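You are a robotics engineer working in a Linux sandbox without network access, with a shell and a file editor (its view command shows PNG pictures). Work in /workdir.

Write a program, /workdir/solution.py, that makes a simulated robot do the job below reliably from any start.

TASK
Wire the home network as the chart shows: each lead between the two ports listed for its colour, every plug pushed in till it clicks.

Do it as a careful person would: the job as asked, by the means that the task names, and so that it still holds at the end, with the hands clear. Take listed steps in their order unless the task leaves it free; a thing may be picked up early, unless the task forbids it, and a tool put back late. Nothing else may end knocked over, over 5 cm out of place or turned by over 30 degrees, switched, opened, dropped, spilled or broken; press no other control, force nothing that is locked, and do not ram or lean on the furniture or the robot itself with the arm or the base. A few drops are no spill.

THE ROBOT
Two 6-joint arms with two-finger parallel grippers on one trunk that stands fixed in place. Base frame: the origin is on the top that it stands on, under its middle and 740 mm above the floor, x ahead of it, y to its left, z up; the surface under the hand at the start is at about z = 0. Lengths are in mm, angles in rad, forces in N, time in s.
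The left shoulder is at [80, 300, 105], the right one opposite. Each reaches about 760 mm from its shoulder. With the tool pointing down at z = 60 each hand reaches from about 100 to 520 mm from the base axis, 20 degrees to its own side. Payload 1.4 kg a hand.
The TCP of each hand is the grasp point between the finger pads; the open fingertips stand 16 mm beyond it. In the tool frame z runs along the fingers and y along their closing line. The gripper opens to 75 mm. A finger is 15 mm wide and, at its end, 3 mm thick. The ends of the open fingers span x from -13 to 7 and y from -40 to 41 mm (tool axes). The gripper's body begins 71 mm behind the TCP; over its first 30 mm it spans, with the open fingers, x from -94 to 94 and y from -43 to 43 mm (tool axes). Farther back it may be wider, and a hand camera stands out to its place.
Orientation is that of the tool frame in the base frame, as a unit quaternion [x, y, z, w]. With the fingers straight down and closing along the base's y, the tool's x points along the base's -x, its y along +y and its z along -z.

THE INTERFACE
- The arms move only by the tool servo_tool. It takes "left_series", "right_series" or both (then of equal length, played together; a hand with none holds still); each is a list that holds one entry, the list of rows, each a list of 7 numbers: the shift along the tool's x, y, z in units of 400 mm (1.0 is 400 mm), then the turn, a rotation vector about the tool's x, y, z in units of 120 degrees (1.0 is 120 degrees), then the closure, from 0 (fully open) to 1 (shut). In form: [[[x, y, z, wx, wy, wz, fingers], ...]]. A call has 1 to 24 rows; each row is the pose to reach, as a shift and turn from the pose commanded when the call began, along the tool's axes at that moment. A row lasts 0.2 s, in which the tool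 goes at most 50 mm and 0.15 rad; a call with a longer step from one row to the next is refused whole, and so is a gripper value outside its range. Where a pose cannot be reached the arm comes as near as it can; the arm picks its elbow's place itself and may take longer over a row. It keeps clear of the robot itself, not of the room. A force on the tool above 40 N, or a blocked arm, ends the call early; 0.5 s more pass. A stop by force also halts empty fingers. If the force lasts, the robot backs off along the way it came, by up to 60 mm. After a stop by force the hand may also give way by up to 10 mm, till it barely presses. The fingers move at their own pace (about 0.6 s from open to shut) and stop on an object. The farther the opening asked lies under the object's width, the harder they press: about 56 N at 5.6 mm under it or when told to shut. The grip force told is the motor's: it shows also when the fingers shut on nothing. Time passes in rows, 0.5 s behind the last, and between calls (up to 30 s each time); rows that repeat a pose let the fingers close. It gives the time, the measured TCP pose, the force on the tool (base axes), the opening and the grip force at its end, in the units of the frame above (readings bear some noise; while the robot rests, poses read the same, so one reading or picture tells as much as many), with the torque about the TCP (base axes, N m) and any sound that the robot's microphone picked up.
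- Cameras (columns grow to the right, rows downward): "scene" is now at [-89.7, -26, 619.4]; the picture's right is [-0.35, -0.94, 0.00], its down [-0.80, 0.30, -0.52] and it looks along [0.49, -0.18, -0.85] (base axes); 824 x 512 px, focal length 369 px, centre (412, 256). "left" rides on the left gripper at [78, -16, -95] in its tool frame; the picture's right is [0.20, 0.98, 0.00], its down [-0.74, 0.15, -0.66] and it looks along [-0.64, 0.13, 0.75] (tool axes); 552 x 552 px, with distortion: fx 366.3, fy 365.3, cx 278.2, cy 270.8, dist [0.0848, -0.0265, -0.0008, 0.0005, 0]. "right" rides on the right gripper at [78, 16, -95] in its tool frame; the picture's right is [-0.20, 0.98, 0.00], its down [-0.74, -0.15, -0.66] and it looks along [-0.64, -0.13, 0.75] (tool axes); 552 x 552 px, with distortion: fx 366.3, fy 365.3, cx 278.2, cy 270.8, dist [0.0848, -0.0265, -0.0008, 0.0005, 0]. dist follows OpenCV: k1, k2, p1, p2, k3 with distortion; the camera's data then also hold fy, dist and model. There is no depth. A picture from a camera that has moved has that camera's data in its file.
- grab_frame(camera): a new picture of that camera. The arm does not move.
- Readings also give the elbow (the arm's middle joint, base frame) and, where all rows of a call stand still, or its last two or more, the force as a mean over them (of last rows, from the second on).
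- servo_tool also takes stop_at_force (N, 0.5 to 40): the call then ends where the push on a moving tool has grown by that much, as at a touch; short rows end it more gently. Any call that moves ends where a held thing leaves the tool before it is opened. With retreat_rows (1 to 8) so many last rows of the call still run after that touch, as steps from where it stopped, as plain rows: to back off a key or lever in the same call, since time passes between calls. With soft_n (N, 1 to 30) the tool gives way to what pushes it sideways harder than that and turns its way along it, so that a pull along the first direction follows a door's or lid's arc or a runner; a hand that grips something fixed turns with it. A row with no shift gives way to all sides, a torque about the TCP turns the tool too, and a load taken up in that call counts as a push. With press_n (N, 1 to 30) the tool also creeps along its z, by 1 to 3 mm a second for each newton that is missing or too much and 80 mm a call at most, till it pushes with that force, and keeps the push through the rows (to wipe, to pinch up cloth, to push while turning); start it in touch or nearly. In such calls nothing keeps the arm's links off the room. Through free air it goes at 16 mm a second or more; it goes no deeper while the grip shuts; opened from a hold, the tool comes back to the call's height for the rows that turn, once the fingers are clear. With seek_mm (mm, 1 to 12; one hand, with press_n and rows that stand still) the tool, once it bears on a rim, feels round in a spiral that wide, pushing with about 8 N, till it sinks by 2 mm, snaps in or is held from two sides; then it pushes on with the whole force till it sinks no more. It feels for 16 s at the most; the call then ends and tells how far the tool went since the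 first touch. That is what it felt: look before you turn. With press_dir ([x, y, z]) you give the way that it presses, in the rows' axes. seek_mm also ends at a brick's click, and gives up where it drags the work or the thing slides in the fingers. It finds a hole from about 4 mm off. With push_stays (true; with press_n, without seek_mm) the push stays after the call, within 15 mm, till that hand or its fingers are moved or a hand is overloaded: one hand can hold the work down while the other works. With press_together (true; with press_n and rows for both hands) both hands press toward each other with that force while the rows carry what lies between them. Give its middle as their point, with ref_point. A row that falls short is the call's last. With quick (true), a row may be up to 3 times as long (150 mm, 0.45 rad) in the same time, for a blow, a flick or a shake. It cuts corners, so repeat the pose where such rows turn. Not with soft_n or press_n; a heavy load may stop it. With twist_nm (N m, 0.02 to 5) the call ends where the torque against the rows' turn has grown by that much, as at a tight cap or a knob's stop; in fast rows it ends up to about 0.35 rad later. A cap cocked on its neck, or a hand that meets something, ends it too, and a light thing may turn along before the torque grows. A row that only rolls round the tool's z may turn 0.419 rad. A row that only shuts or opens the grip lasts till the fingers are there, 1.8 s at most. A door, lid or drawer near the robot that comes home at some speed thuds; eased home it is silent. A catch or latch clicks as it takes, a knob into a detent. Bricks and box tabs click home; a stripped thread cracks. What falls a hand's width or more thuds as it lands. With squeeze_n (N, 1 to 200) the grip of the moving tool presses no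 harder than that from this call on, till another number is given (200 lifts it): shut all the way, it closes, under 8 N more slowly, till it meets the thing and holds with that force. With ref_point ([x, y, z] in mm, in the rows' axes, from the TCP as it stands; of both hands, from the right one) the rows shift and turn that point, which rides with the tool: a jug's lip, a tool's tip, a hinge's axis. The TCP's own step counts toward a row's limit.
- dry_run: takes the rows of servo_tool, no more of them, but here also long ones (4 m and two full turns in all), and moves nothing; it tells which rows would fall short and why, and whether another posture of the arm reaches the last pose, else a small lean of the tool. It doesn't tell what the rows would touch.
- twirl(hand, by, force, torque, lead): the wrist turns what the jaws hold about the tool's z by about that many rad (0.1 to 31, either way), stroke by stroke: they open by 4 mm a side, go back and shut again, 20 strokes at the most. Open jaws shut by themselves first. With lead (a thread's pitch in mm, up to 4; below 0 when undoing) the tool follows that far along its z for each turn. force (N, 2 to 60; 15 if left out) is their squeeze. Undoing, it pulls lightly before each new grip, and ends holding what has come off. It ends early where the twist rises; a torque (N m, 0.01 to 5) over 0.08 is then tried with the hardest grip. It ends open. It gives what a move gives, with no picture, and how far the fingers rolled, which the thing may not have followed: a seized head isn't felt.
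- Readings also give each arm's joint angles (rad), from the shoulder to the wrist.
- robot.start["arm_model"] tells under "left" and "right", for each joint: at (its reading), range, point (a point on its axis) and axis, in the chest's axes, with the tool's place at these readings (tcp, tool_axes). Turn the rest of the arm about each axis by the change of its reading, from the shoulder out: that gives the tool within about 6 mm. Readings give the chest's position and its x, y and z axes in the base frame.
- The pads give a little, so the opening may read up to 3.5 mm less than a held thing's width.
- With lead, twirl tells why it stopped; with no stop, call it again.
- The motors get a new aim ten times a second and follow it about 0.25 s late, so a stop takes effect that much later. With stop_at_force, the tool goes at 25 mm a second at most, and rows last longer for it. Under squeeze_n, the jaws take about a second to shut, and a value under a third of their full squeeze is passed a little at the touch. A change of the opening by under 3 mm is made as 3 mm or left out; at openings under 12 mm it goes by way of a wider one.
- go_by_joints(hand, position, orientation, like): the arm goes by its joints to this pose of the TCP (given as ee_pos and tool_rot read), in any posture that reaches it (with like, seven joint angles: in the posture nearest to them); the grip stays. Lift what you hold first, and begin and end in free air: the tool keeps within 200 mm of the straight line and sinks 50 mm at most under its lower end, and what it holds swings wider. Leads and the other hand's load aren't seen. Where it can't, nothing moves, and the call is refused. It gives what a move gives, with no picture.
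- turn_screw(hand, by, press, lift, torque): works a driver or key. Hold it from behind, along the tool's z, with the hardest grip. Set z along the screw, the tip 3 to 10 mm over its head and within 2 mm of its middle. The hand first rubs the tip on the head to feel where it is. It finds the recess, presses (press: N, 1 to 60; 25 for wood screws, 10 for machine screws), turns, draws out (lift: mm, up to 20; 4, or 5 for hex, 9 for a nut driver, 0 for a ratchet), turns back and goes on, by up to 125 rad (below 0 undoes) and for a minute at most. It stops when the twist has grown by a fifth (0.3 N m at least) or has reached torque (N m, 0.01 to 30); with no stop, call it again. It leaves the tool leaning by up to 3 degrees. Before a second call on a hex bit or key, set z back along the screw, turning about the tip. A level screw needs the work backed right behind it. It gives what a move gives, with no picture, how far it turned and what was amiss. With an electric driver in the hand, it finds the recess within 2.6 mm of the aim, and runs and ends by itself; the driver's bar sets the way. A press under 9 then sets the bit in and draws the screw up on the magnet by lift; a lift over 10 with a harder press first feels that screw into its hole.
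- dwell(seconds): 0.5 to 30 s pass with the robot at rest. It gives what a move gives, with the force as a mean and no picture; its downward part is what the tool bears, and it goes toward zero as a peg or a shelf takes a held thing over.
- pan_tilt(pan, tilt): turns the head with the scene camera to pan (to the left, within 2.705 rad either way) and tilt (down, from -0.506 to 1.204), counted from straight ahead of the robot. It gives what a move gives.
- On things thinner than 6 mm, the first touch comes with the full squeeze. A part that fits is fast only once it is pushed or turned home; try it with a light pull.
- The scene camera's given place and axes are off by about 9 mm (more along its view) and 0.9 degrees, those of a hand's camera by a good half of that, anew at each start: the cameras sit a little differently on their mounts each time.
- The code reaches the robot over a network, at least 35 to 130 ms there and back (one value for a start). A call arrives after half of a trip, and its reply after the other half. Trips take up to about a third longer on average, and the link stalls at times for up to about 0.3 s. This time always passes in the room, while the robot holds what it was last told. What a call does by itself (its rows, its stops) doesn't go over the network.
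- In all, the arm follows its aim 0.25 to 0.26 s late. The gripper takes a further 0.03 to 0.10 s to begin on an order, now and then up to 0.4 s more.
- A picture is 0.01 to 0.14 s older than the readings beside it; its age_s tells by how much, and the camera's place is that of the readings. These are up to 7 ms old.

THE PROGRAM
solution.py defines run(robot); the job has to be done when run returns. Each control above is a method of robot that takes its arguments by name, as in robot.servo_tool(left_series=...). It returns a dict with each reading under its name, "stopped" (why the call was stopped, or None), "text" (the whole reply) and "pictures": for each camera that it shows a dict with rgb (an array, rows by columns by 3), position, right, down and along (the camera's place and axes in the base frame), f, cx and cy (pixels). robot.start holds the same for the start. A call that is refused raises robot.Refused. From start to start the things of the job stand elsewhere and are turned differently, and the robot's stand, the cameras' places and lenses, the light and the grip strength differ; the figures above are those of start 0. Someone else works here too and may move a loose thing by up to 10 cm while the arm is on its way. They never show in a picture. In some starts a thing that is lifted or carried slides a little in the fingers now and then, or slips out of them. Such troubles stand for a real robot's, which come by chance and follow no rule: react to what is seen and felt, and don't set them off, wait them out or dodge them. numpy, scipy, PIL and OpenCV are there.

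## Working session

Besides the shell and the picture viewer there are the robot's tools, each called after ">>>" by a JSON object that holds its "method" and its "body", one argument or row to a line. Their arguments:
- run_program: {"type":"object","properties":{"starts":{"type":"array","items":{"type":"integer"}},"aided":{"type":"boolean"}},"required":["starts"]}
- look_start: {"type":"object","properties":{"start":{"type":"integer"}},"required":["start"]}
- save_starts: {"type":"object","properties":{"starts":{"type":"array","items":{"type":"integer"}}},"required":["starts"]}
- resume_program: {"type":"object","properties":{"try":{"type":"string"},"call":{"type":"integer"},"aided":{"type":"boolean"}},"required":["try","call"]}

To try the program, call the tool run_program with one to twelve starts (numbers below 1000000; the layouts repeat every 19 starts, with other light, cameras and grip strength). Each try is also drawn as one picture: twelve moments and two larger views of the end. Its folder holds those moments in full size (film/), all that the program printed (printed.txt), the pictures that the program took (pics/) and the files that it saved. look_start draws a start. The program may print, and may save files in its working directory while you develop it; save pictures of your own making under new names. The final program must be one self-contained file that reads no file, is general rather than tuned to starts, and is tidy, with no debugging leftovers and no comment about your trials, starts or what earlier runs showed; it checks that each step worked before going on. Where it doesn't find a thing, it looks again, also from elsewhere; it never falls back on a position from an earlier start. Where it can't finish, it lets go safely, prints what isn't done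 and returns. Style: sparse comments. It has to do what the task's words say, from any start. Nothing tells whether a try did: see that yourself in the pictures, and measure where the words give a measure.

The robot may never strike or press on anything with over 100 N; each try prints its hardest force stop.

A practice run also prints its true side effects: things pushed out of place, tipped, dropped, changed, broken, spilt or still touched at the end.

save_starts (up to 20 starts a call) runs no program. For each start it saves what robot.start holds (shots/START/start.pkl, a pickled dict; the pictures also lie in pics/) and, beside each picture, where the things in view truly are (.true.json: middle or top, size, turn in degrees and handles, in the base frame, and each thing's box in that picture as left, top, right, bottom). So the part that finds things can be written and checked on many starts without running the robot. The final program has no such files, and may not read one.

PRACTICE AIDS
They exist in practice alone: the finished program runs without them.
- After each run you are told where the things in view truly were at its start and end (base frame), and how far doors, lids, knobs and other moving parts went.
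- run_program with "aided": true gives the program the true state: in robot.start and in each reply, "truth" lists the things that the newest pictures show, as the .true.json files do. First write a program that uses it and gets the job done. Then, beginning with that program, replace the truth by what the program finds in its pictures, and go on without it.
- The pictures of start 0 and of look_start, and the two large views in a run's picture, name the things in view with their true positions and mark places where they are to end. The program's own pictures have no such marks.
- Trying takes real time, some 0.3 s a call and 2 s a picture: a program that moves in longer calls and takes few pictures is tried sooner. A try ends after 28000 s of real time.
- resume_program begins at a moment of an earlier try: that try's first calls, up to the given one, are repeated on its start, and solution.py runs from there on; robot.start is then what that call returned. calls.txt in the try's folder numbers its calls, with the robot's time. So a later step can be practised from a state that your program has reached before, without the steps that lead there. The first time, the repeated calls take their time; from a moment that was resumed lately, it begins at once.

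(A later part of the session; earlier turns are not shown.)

View /workdir/v/sheet0.png

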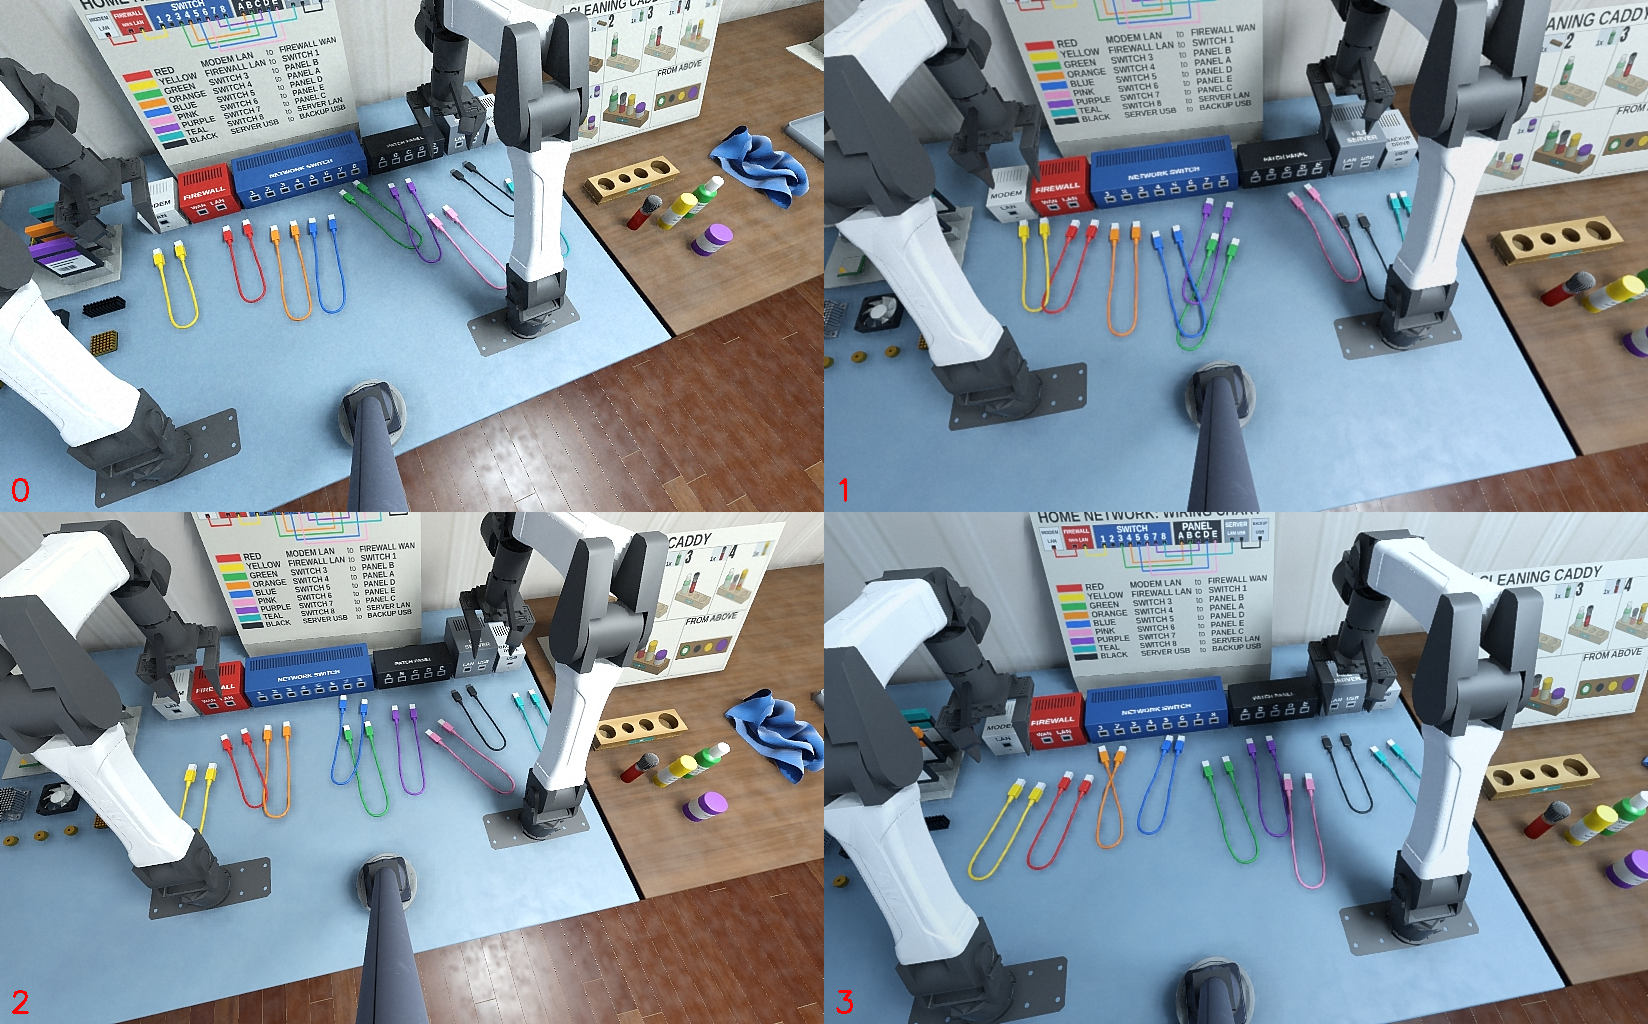

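View /workdir/v/sheet1.png

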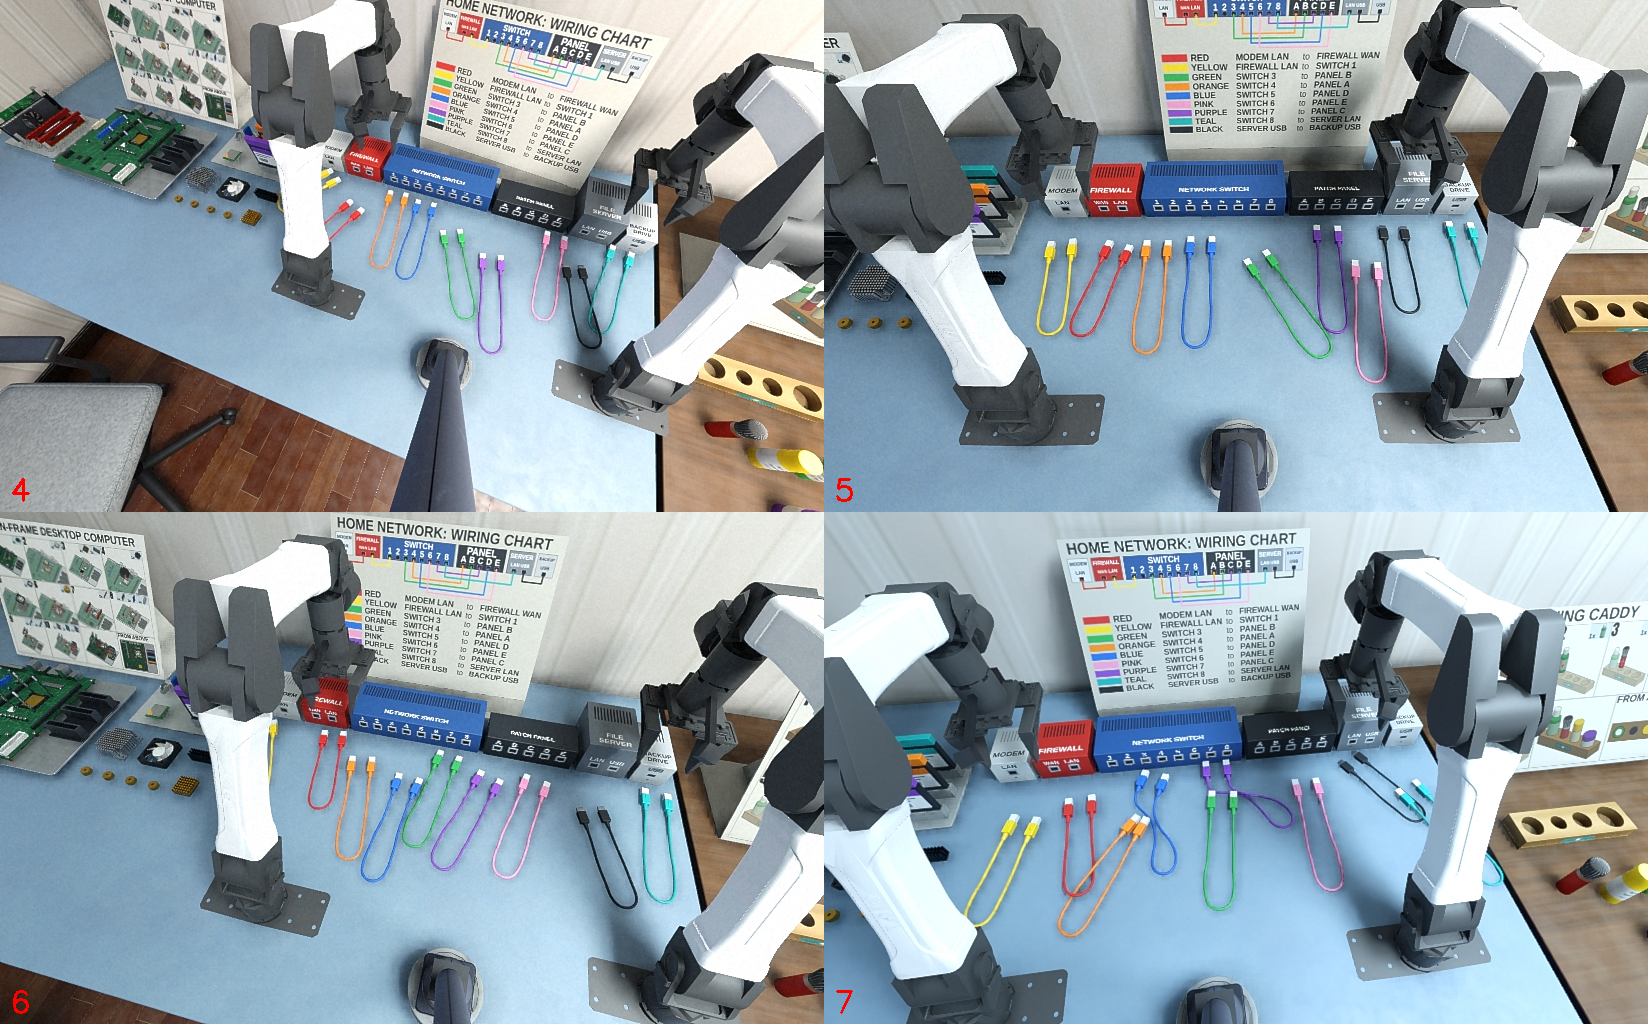

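View /workdir/v/sheet2.png

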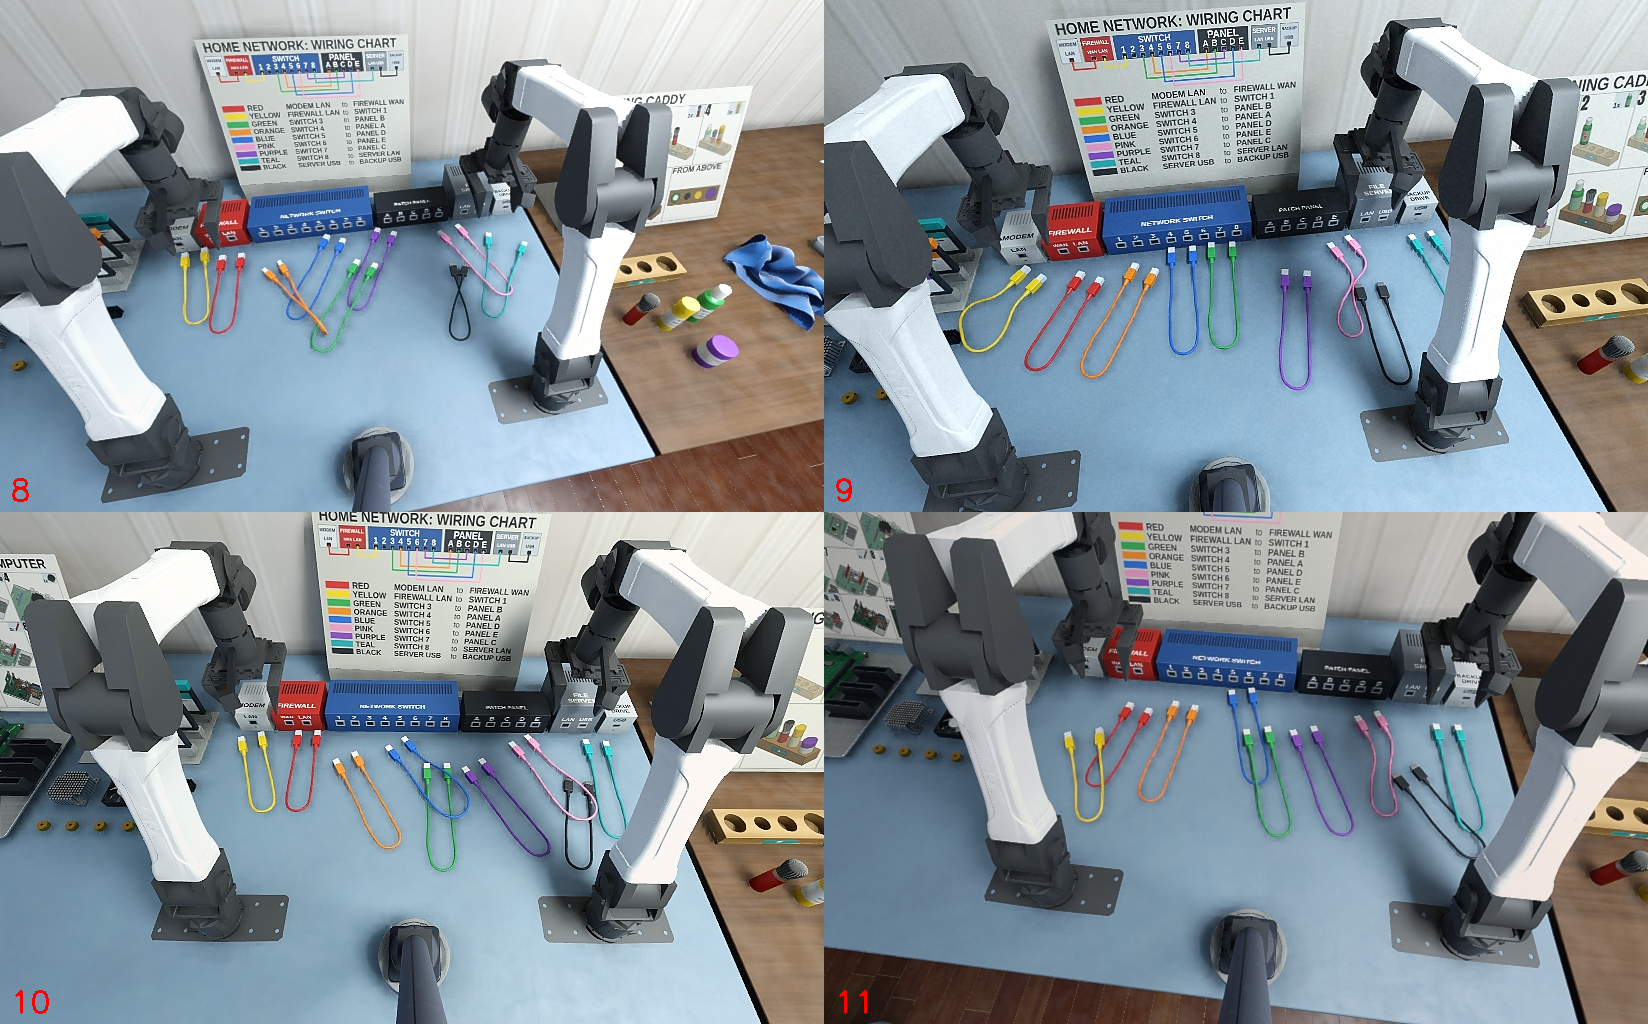

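View /workdir/v/sheet3.png

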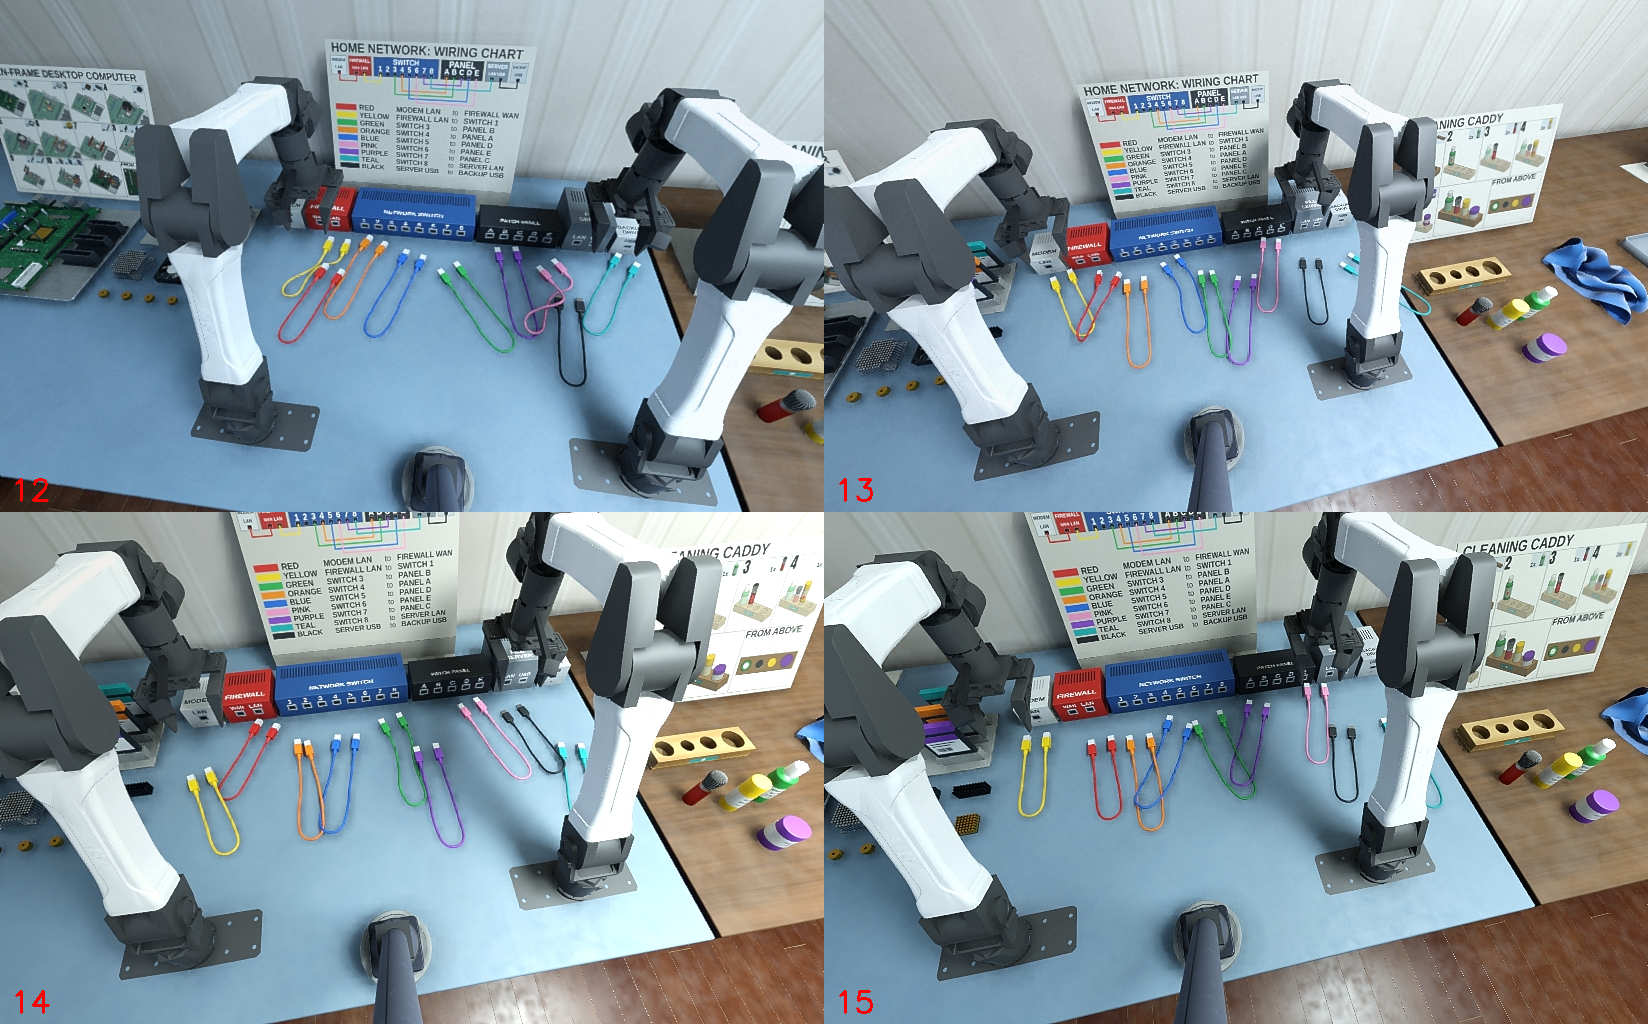

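View /workdir/v/sheet4.png

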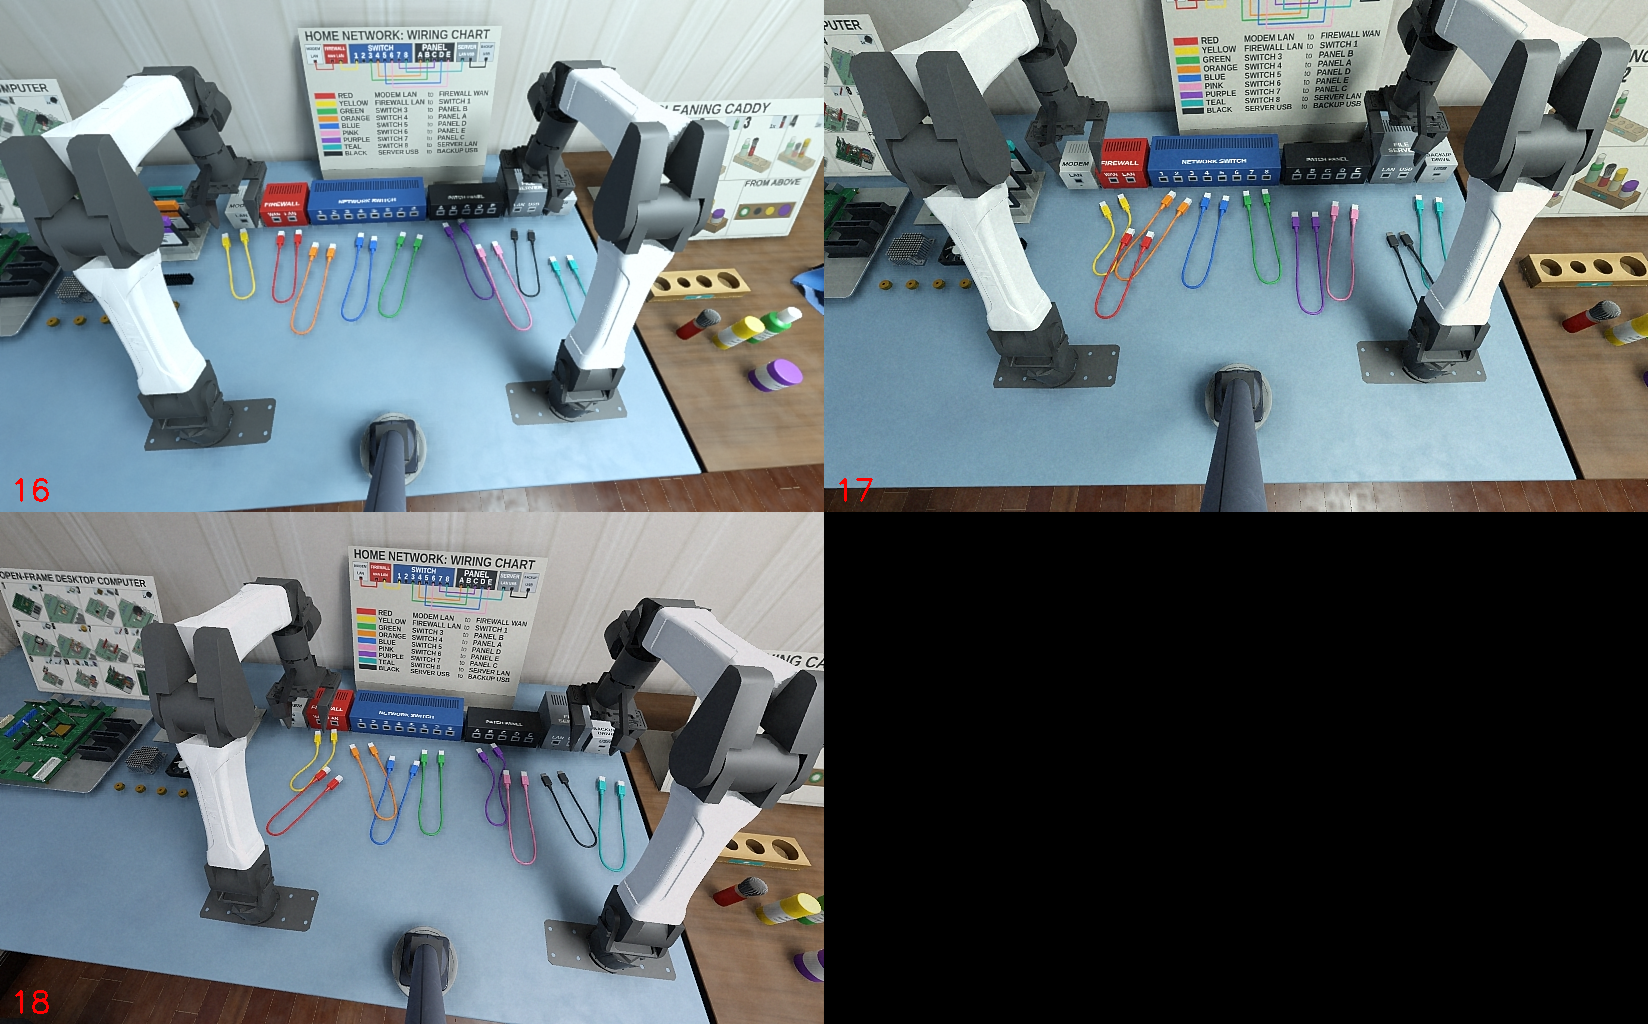

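```bash
cd /workdir; cat > dev/sheet2.py <<'E'
import cv2,numpy as np,pickle
ims=[]
for s in [1,2,5,8,11,12]:
    d=pickle.load(open(f'shots/{s}/start.pkl','rb'))
    for c in ['right','left']:
        im=d['pictures'][c]['rgb'][::-1,::-1,::-1].copy()
        cv2.putText(im,str(s)+c,(10,30),0,1,(0,0,255),2)
        ims.append(im)
ims=[ims[i^1] for i in range(12)]
cv2.imwrite('v/h.png',np.vstack([np.hstack(ims[4*k:4*k+4]) for k in range(3)]))
E
python3 dev/sheet2.py; python3 - <<'E'
import json
for s in range(19):
    d=json.load(open(f'/workdir/shots/{s}/pics/000_scene.true.json'))
    print(s,len(d['things']),[ (t['name'][:-5],t['centre'],t['yaw'],t['tilt']) for t in d['things'] if 'plug' in t['name']][::2], set(t['name'] for t in d['things'] if 'plug' not in t['name'] and 'lead' not in t['name']))
E
```

```text
0 16 [('red', [429.0, 173.0, 6.0], -87.0, 90), ('yellow', [419.0, 305.0, 6.0], -83.0, 90), ('green', [441.0, -82.0, 6.0], -65.0, 90), ('orange', [396.0, 84.0, 6.0], -93.0, 90), ('blue', [388.0, 8.0, 6.0], -98.0, 90)] set()
1 16 [('red', [344.0, 231.0, 6.0], -109.0, 90), ('yellow', [360.0, 320.0, 6.0], -84.0, 90), ('green', [268.0, -23.0, 6.0], -115.0, 90), ('orange', [322.0, 152.0, 6.0], -94.0, 90), ('blue', [291.0, 73.0, 6.0], -82.0, 90)] set()
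2 16 [('red', [348.0, 284.0, 6.0], -73.0, 90), ('yellow', [288.0, 353.0, 6.0], -97.0, 90), ('green', [323.0, 31.0, 6.0], -86.0, 90), ('orange', [356.0, 201.0, 6.0], -92.0, 90), ('blue', [408.0, 34.0, 6.0], -100.0, 90)] set()
3 16 [('red', [397.0, 226.0, 6.0], -110.0, 90), ('yellow', [395.0, 312.0, 6.0], -111.0, 90), ('green', [380.0, -38.0, 6.0], -83.0, 90), ('orange', [447.0, 154.0, 7.0], 102.0, 96), ('blue', [457.0, 35.0, 6.0], -111.0, 90)] set()
4 16 [('red', [283.0, 345.0, 6.0], -111.0, 90), ('yellow', [363.0, 444.0, 6.0], -123.0, 90), ('green', [274.0, 82.0, 6.0], -65.0, 90), ('orange', [344.0, 250.0, 6.0], -82.0, 90), ('blue', [339.0, 175.0, 6.0], -85.0, 90)] set()
5 16 [('red', [353.0, 246.0, 6.0], -104.0, 90), ('yellow', [352.0, 349.0, 6.0], -84.0, 90), ('green', [310.0, -27.0, 6.0], -61.0, 90), ('orange', [352.0, 170.0, 6.0], -90.0, 90), ('blue', [360.0, 88.0, 6.0], -91.0, 90)] set()
6 16 [('red', [395.0, 330.0, 6.0], -80.0, 90), ('yellow', [400.0, 444.0, 6.0], -70.0, 90), ('green', [392.0, 46.0, 6.0], -99.0, 90), ('orange', [350.0, 211.0, 6.0], -80.0, 90), ('blue', [320.0, 113.0, 6.0], -99.0, 90)] set()
7 16 [('red', [358.0, 229.0, 6.0], -86.0, 90), ('yellow', [335.0, 326.0, 6.0], -104.0, 90), ('green', [343.0, -24.0, 6.0], -98.0, 90), ('orange', [312.0, 122.0, 7.0], -128.0, 87), ('blue', [408.0, 101.0, 6.0], -110.0, 90)] set()
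8 16 [('red', [435.0, 295.0, 6.0], -90.0, 90), ('yellow', [456.0, 373.0, 6.0], -79.0, 90), ('green', [378.0, 14.0, 6.0], -121.0, 90), ('orange', [386.0, 187.0, 8.0], -141.0, 87), ('blue', [461.0, 76.0, 6.0], -114.0, 90)] set()
9 16 [('red', [380.0, 238.0, 6.0], -116.0, 90), ('yellow', [408.0, 343.0, 6.0], -126.0, 90), ('green', [414.0, -13.0, 6.0], -95.0, 90), ('orange', [386.0, 139.0, 6.0], -115.0, 90), ('blue', [412.0, 63.0, 6.0], -92.0, 90)] set()
10 16 [('red', [410.0, 241.0, 6.0], -89.0, 90), ('yellow', [393.0, 349.0, 6.0], -70.0, 90), ('green', [328.0, -26.0, 6.0], -89.0, 90), ('orange', [339.0, 145.0, 6.0], -62.0, 90), ('blue', [375.0, 40.0, 6.0], -54.0, 90)] set()
11 16 [('red', [398.0, 278.0, 6.0], -104.0, 90), ('yellow', [315.0, 362.0, 6.0], -64.0, 90), ('green', [358.0, 35.0, 7.0], -75.0, 88), ('orange', [411.0, 189.0, 6.0], -98.0, 90), ('blue', [453.0, 75.0, 6.0], -76.0, 90)] set()
12 16 [('red', [364.0, 276.0, 6.0], -107.0, 90), ('yellow', [440.0, 280.0, 6.0], -95.0, 90), ('green', [378.0, 12.0, 6.0], -55.0, 90), ('orange', [455.0, 198.0, 6.0], -112.0, 90), ('blue', [422.0, 108.0, 6.0], -107.0, 90)] set()
13 16 [('red', [392.0, 219.0, 9.0], 177.0, 82), ('yellow', [397.0, 319.0, 6.0], -68.0, 90), ('green', [341.0, -24.0, 6.0], -89.0, 90), ('orange', [352.0, 152.0, 6.0], -89.0, 90), ('blue', [387.0, 56.0, 6.0], -64.0, 90)] set()
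14 16 [('red', [462.0, 235.0, 6.0], -113.0, 90), ('yellow', [340.0, 339.0, 6.0], -69.0, 90), ('green', [421.0, -34.0, 6.0], -74.0, 90), ('orange', [394.0, 145.0, 6.0], -86.0, 90), ('blue', [393.0, 69.0, 6.0], -102.0, 90)] set()
15 16 [('red', [398.0, 174.0, 6.0], -86.0, 90), ('yellow', [436.0, 307.0, 6.0], -90.0, 90), ('green', [405.0, -46.0, 6.0], -79.0, 90), ('orange', [393.0, 96.0, 6.0], -86.0, 90), ('blue', [432.0, 17.0, 6.0], -111.0, 90)] set()
16 16 [('red', [444.0, 248.0, 6.0], -88.0, 90), ('yellow', [445.0, 371.0, 6.0], -71.0, 90), ('green', [426.0, -29.0, 6.0], -109.0, 90), ('orange', [406.0, 169.0, 6.0], -98.0, 90), ('blue', [429.0, 65.0, 6.0], -97.0, 90)] set()
17 16 [('red', [305.0, 218.0, 7.0], -107.0, 87), ('yellow', [375.0, 270.0, 6.0], -61.0, 90), ('green', [395.0, -24.0, 6.0], -84.0, 90), ('orange', [400.0, 145.0, 6.0], -119.0, 90), ('blue', [392.0, 65.0, 6.0], -102.0, 90)] set()
18 16 [('red', [346.0, 270.0, 6.0], -121.0, 90), ('yellow', [451.0, 308.0, 6.0], -75.0, 90), ('green', [421.0, 41.0, 6.0], -87.0, 90), ('orange', [420.0, 207.0, 6.0], -59.0, 90), ('blue', [393.0, 116.0, 6.0], -92.0, 89)] set()
```

View /workdir/v/h.png

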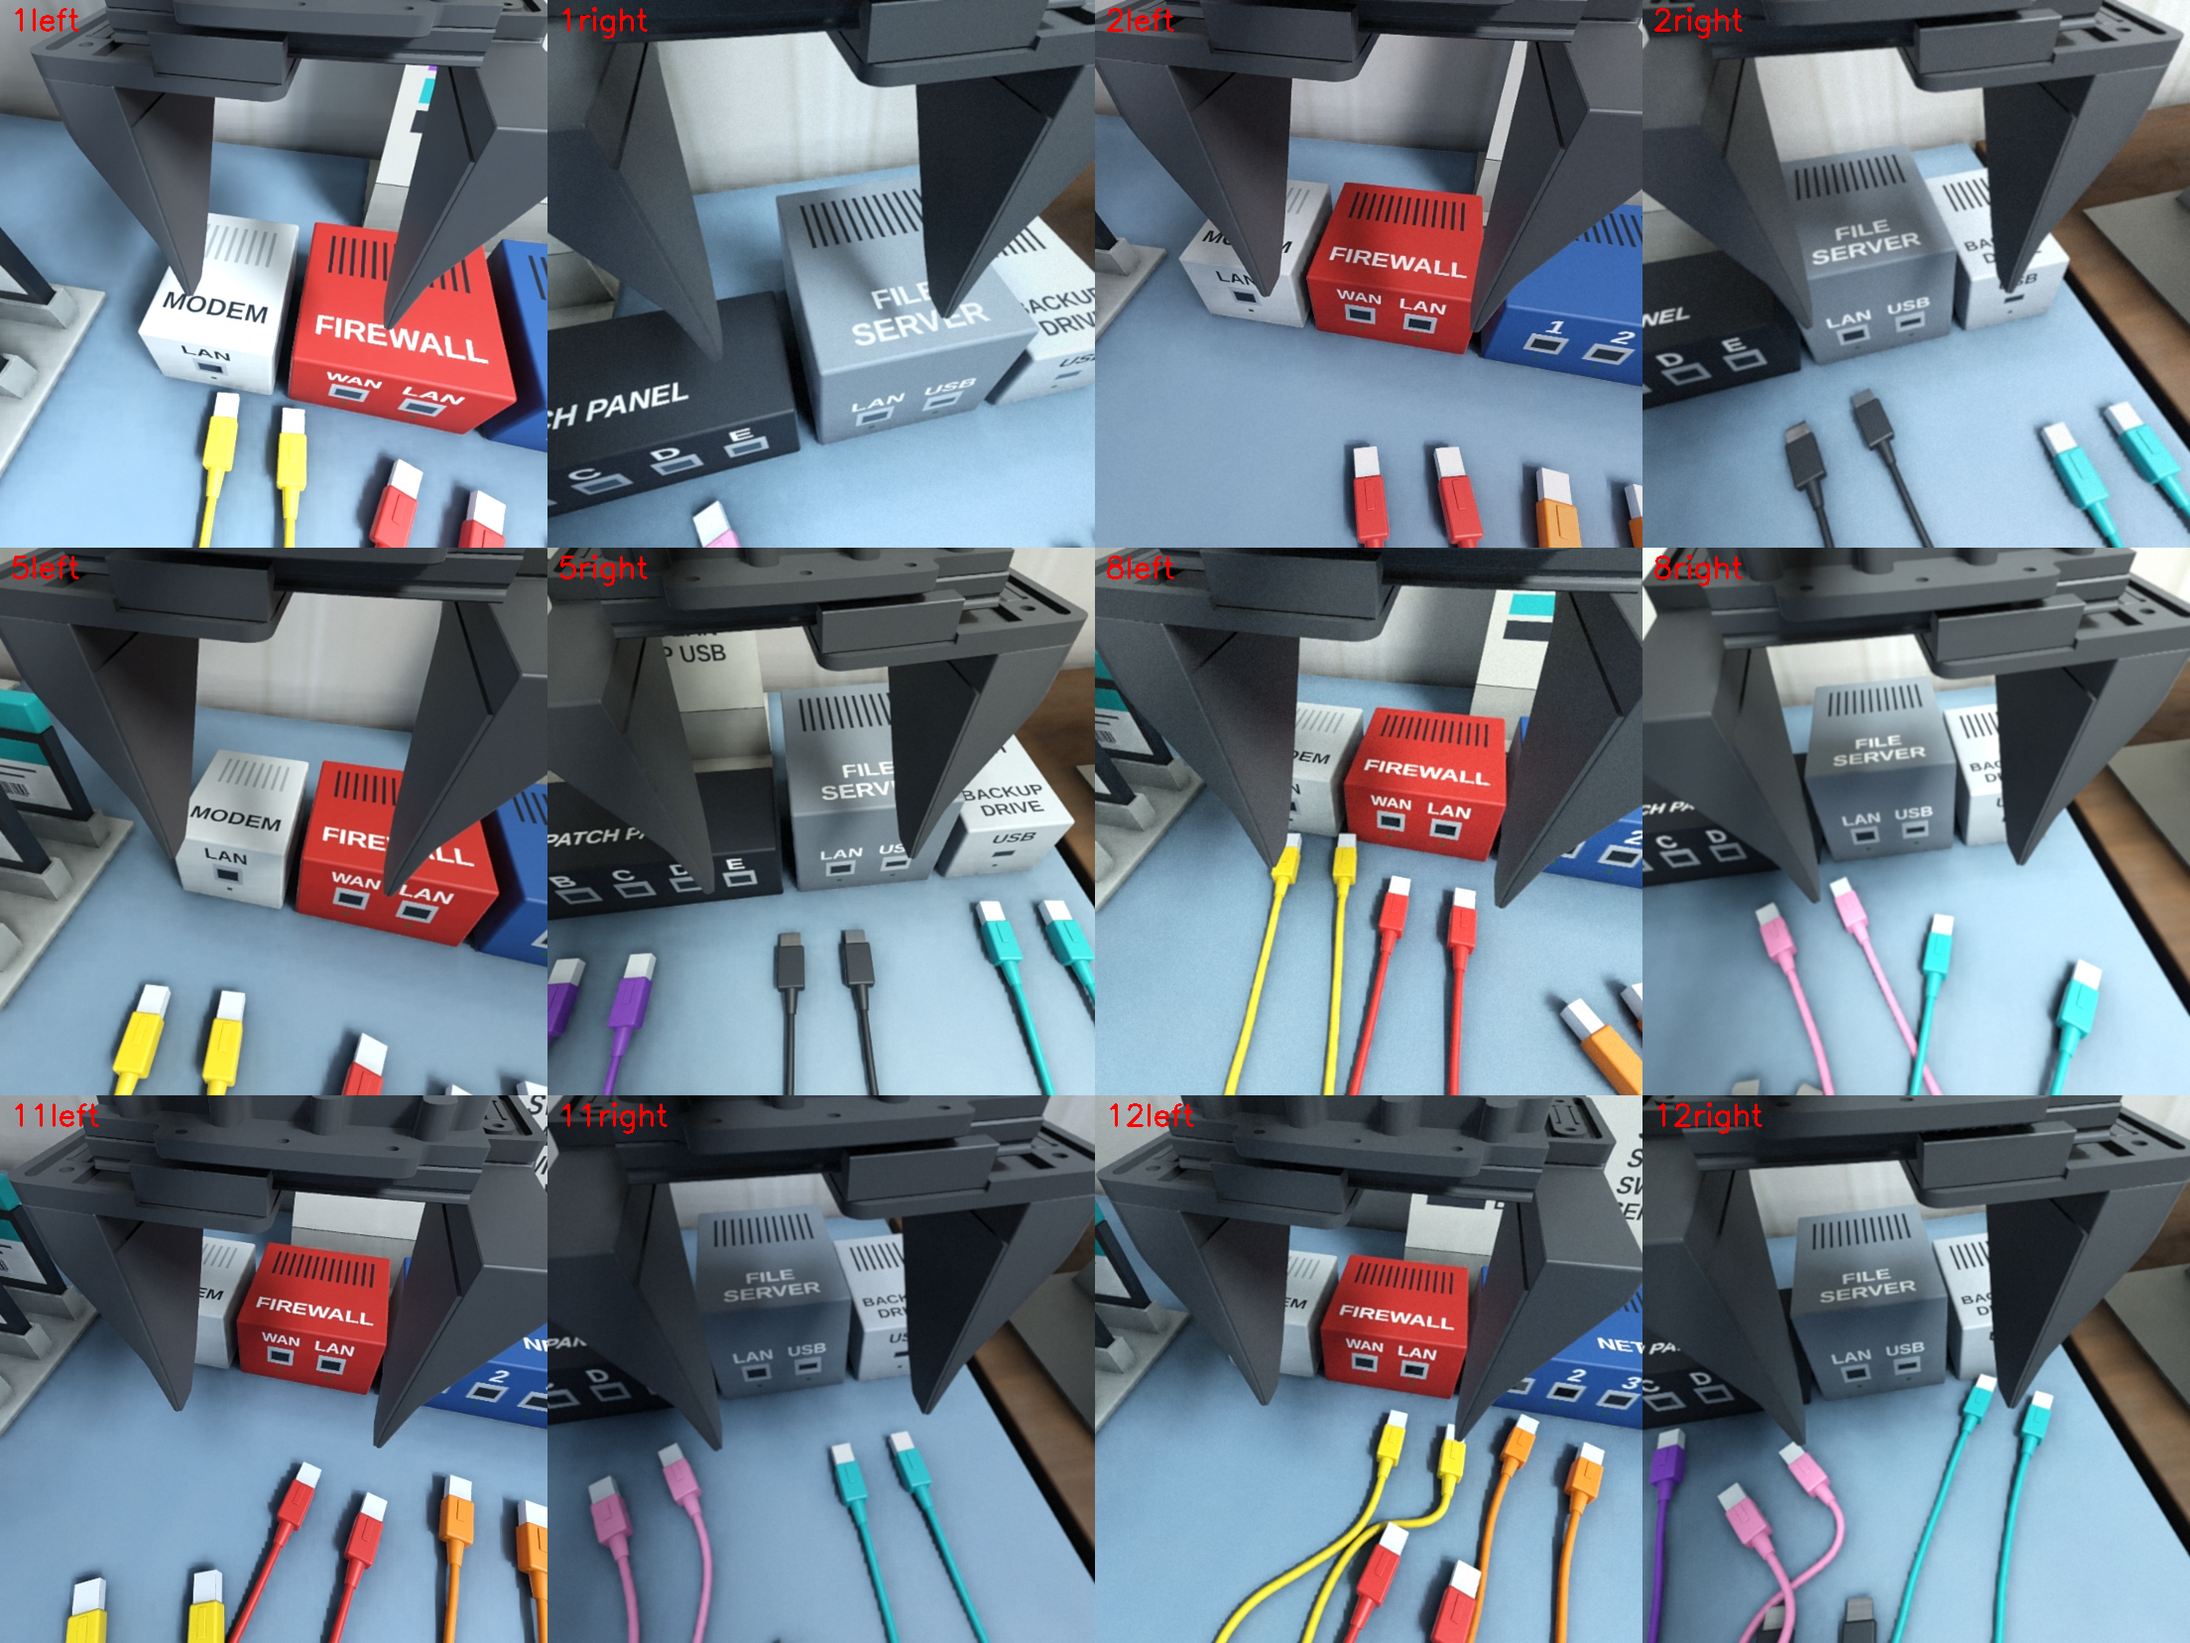

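```bash
cd /workdir; cat > dev/base.py <<'E'
import numpy as np, pickle, time, os
from scipy.spatial.transform import Rotation as Rot
np.set_printoptions(precision=2, suppress=True, linewidth=200)
DOWN=np.diag([-1.,1.,-1.])
def orient(yaw=0,pitch=0,roll=0):
    # pitch>0: fingers point forward; roll about the forward axis
    return Rot.from_euler('ZXY',[yaw,roll,-pitch],degrees=True).as_matrix()@DOWN
def angles(R):
    y,r,p=Rot.from_matrix(R@DOWN).as_euler('ZXY',degrees=True)
    return np.array([y,-p,r])
class Rig:
    def __init__(s,robot):
        s.robot=robot; s.r=dict(robot.start); s.log=[]; s.grip={'left':0.,'right':0.}
        s.log.append(('start',None,robot.start))
    def call(s,name,**kw):
        t=time.time()
        r=getattr(s.robot,name)(**kw)
        s.log.append((name,kw,r)); s.r.update(r); s.dt=time.time()-t
        return r
    def pose(s,h):
        return np.array(s.r[h+'_ee_pos'],float),Rot.from_quat(s.r[h+'_tool_rot']).as_matrix()
    def show(s,h,tag=''):
        p,R=s.pose(h); r=s.r
        print(f"[{len(s.log)-1}] {tag} t={r['clock']:.1f} dt={s.dt:.1f}",h,p,angles(R),'F',r[h+'_ft_force'],'T',r[h+'_ft_torque'],'w',r[h+'_width'],r[h+'_gripper_force'],'stop',r['stopped'],'pics',list(r.get('pictures') or []))
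    def rows(s,h,p,R,step=30,turn=0.12,hold=0,grip=None):
        p0,R0=s.pose(h)
        if p is None:p=p0
        if R is None:R=R0
        d=R0.T@(np.array(p)-p0); w=Rot.from_matrix(R0.T@R).as_rotvec()
        n=max(1,int(np.ceil(max(np.linalg.norm(d)/step,np.linalg.norm(w)/turn))))
        if grip is not None: s.grip[h]=grip
        rows=[[*(d*k/n/400),*(w*k/n/(2*np.pi/3)),s.grip[h]] for k in range(1,n+1)]
        rows+= [rows[-1]]*hold
        return [[float(x) for x in r] for r in rows]
    def move(s,h,p=None,R=None,step=30,turn=0.12,hold=0,grip=None,**kw):
        return s.call('servo_tool',**{h+'_series':[s.rows(h,p,R,step,turn,hold,grip)]},**kw)
    def shift(s,h,d,**kw):
        return s.move(h,s.pose(h)[0]+np.array(d),None,**kw)
    def save(s):
        pickle.dump(s.log,open('log.pkl','wb'))
E
cat > solution.py <<'E'
import sys,os
print(os.getcwd(), os.listdir('.'), __file__)
sys.path.insert(0,'/workdir/dev')
from base import *
def run(robot):
    g=Rig(robot)
    print([a for a in dir(robot) if not a.startswith('_')])
    r=g.move('left',[330,250,110],orient(0,0))
    print(r['text']); print(r.keys())
    g.show('left')
    r=g.call('grab_frame',camera='left'); print(r['text'], g.dt)
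    g.move('left',[330,250,110],orient(0,0)); g.show('left')
    g.move('left',[330,250,110],orient(0,0)); g.show('left')
    g.move('left',[440,200,70],orient(0,20)); g.show('left')
    g.move('left',[440,200,70],orient(0,20)); g.show('left')
    g.move('left',[440,100,70],orient(0,20)); g.show('left')
    g.move('left',[440,0,70],orient(0,20)); g.show('left')
    g.move('left',[300,300,150],orient(0,0)); g.show('left')
    g.move('right',[440,-300,70],orient(0,20)); g.show('right')
    g.move('right',[440,-200,70],orient(0,20)); g.show('right')
    g.move('right',[440,-100,70],orient(0,20)); g.show('right')
    r=g.call('pan_tilt',pan=0,tilt=0.8); print(r['text'],g.dt)
    r=g.call('dwell',seconds=1); print(r['text'],g.dt)
    g.save()
E
```

```text
(no output)
```

>>> {"method": "run_program", "body": {
  "starts": [0],
  "aided": true
}}

```text
start 0: the program ran to its end; ended at 18 s after 14 calls; force stops 0; side effects: none; picture: runs/003_start0/film.png
truly, at the start (base frame, mm): red patch lead middle [334.0, 148.0, 3.0]; red plug middle [429.0, 173.0, 6.0], turned -87.0 degrees; red plug middle [431.0, 133.0, 6.0], turned -87.0 degrees; yellow patch lead middle [327.0, 272.0, 3.0]; yellow plug middle [419.0, 305.0, 6.0], turned -83.0 degrees; yellow plug middle [424.0, 265.0, 6.0], turned -83.0 degrees; green patch lead middle [349.0, -147.0, 3.0]; green plug middle [441.0, -82.0, 6.0], turned -65.0 degrees; green plug middle [458.0, -118.0, 6.0], turned -65.0 degrees; orange patch lead middle [284.0, 70.0, 3.0]; orange plug middle [396.0, 84.0, 6.0], turned -93.0 degrees; orange plug middle [394.0, 44.0, 6.0], turned -93.0 degrees; blue patch lead middle [275.0, 3.0, 3.0]; blue plug middle [388.0, 8.0, 6.0], turned -98.0 degrees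; blue plug middle [383.0, -32.0, 6.0], turned -98.0 degrees; pink patch lead middle [210.0, -282.0, 3.0]
truly, at the end (base frame, mm): red patch lead middle [334.0, 148.0, 3.0]; red plug middle [429.0, 173.0, 6.0], turned -87.0 degrees; red plug middle [431.0, 133.0, 6.0], turned -87.0 degrees; yellow patch lead middle [327.0, 272.0, 3.0]; yellow plug middle [419.0, 305.0, 6.0], turned -83.0 degrees; yellow plug middle [424.0, 265.0, 6.0], turned -83.0 degrees; green patch lead middle [349.0, -147.0, 3.0]; green plug middle [441.0, -82.0, 6.0], turned -65.0 degrees; green plug middle [458.0, -118.0, 6.0], turned -65.0 degrees; orange patch lead middle [284.0, 70.0, 3.0]; orange plug middle [396.0, 84.0, 6.0], turned -93.0 degrees; orange plug middle [394.0, 44.0, 6.0], turned -93.0 degrees; blue patch lead middle [275.0, 3.0, 3.0]; blue plug middle [388.0, 8.0, 6.0], turned -98.0 degrees; blue plug middle [383.0, -32.0, 6.0], turned -98.0 degrees; pink patch lead middle [210.0, -282.0, 3.0]
t [443.3 198.7  72. ] [-0.2  20.98  0.15] F [-5.6, 1.0, -1.1] T [-0.03, 0.07, -0.05] w 74.9 0.1 stop None pics []
[7]  t=6.6 dt=0.9 left [449.3  96.6  73.8] [-0.65 22.15 -0.92] F [-5.7, 3.2, -0.7] T [-0.03, -0.1, -0.09] w 74.9 0.0 stop None pics []
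[8]  t=8.0 dt=0.7 left [445.3  -2.3  70.3] [ 0.22 20.15 -0.74] F [-6.2, 5.0, -2.7] T [-0.03, 0.0, -0.05] w 74.9 0.0 stop None pics []
[9]  t=11.0 dt=1.5 left [300.7 299.3 155.3] [ 2.17 -0.29  2.64] F [3.7, -0.1, 2.3] T [0.04, -0.05, 0.01] w 74.9 0.0 stop None pics []
[10]  t=12.4 dt=0.9 right [ 430.8 -297.6   62.6] [-0.14 16.44  0.6 ] F [5.9, 1.2, -0.3] T [0.05, 0.1, -0.02] w 74.9 0.1 stop None pics []
[11]  t=13.8 dt=0.7 right [ 440.  -203.1   71.8] [ 1.44 21.67 -0.39] F [-3.4, -0.7, -0.7] T [-0.01, 0.08, 0.08] w 74.9 0.0 stop None pics []
[12]  t=15.2 dt=0.7 right [450.  -99.4  77.1] [ 0.05 22.73  0.81] F [-5.0, -3.7, -1.1] T [0.07, -0.03, 0.04] w 74.9 0.1 stop None pics []
clock: 16.5
left_ee_pos: [298.2, 299.4, 155.8]
left_tool_rot: [-0.01, 1.0, 0.021, -0.008]
left_ft_force: [4.0, -0.5, 1.5]
left_ft_torque: [0.07, -0.03, 0.05]
left_width: 74.9
left_gripper_force: 0.1
left_joint angles: [0.023, 0.059, 0.0, 1.646, 1.454, 1.611, 0.044]
left_elbow: [96.1, 298.9, 368.8]
right_ee_pos: [448.5, -100.5, 77.0]
right_tool_rot: [0.007, 0.982, 0.003, 0.191]
right_ft_force: [-5.6, -3.3, -2.1]
right_ft_torque: [0.05, -0.04, 0.03]
right_width: 74.9
right_gripper_force: 0.1
right_joint angles: [0.496, 0.476, 0.0, 1.422, 0.899, 1.749, 0.478]
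right_elbow: [184.2, -233.0, 339.9]
chest position: [0.0, 0.0, 105.1]
chest axes: [[1.0, 0.0, 0.0], [0.0, 1.0, 0.0], [0.0, 0.0, 1.0]]
head pan, tilt: [0.0, 0.799] 0.6788077354431152
clock: 18.1
left_ee_pos: [298.2, 299.4, 155.8]
left_tool_rot: [-0.01, 1.0, 0.021, -0.008]
left_ft_force: [3.9, -1.3, 2.3]
left_mean force: [3.73, -0.59, 1.5]
left_ft_torque: [0.03, -0.05, 0.07]
left_width: 74.9
left_gripper_force: 0.1
left_joint angles: [0.023, 0.059, 0.0, 1.646, 1.454, 1.611, 0.044]
left_elbow: [96.1, 298.9, 368.8]
right_ee_pos: [448.5, -100.5, 77.0]
right_tool_rot: [0.007, 0.982, 0.003, 0.191]
right_ft_force: [-5.0, -4.2, -2.7]
right_mean force: [-5.81, -3.75, -1.98]
right_ft_torque: [0.05, -0.06, 0.03]
right_width: 74.9
right_gripper_force: 0.1
right_joint angles: [0.496, 0.476, 0.0, 1.422, 0.899, 1.749, 0.478]
right_elbow: [184.2, -233.0, 339.9]
chest position: [0.0, 0.0, 105.1]
chest axes: [[1.0, 0.0, 0.0], [0.0, 1.0, 0.0], [0.0, 0.0, 1.0]]
head pan, tilt: [0.0, 0.799] 0.9931704998016357
```

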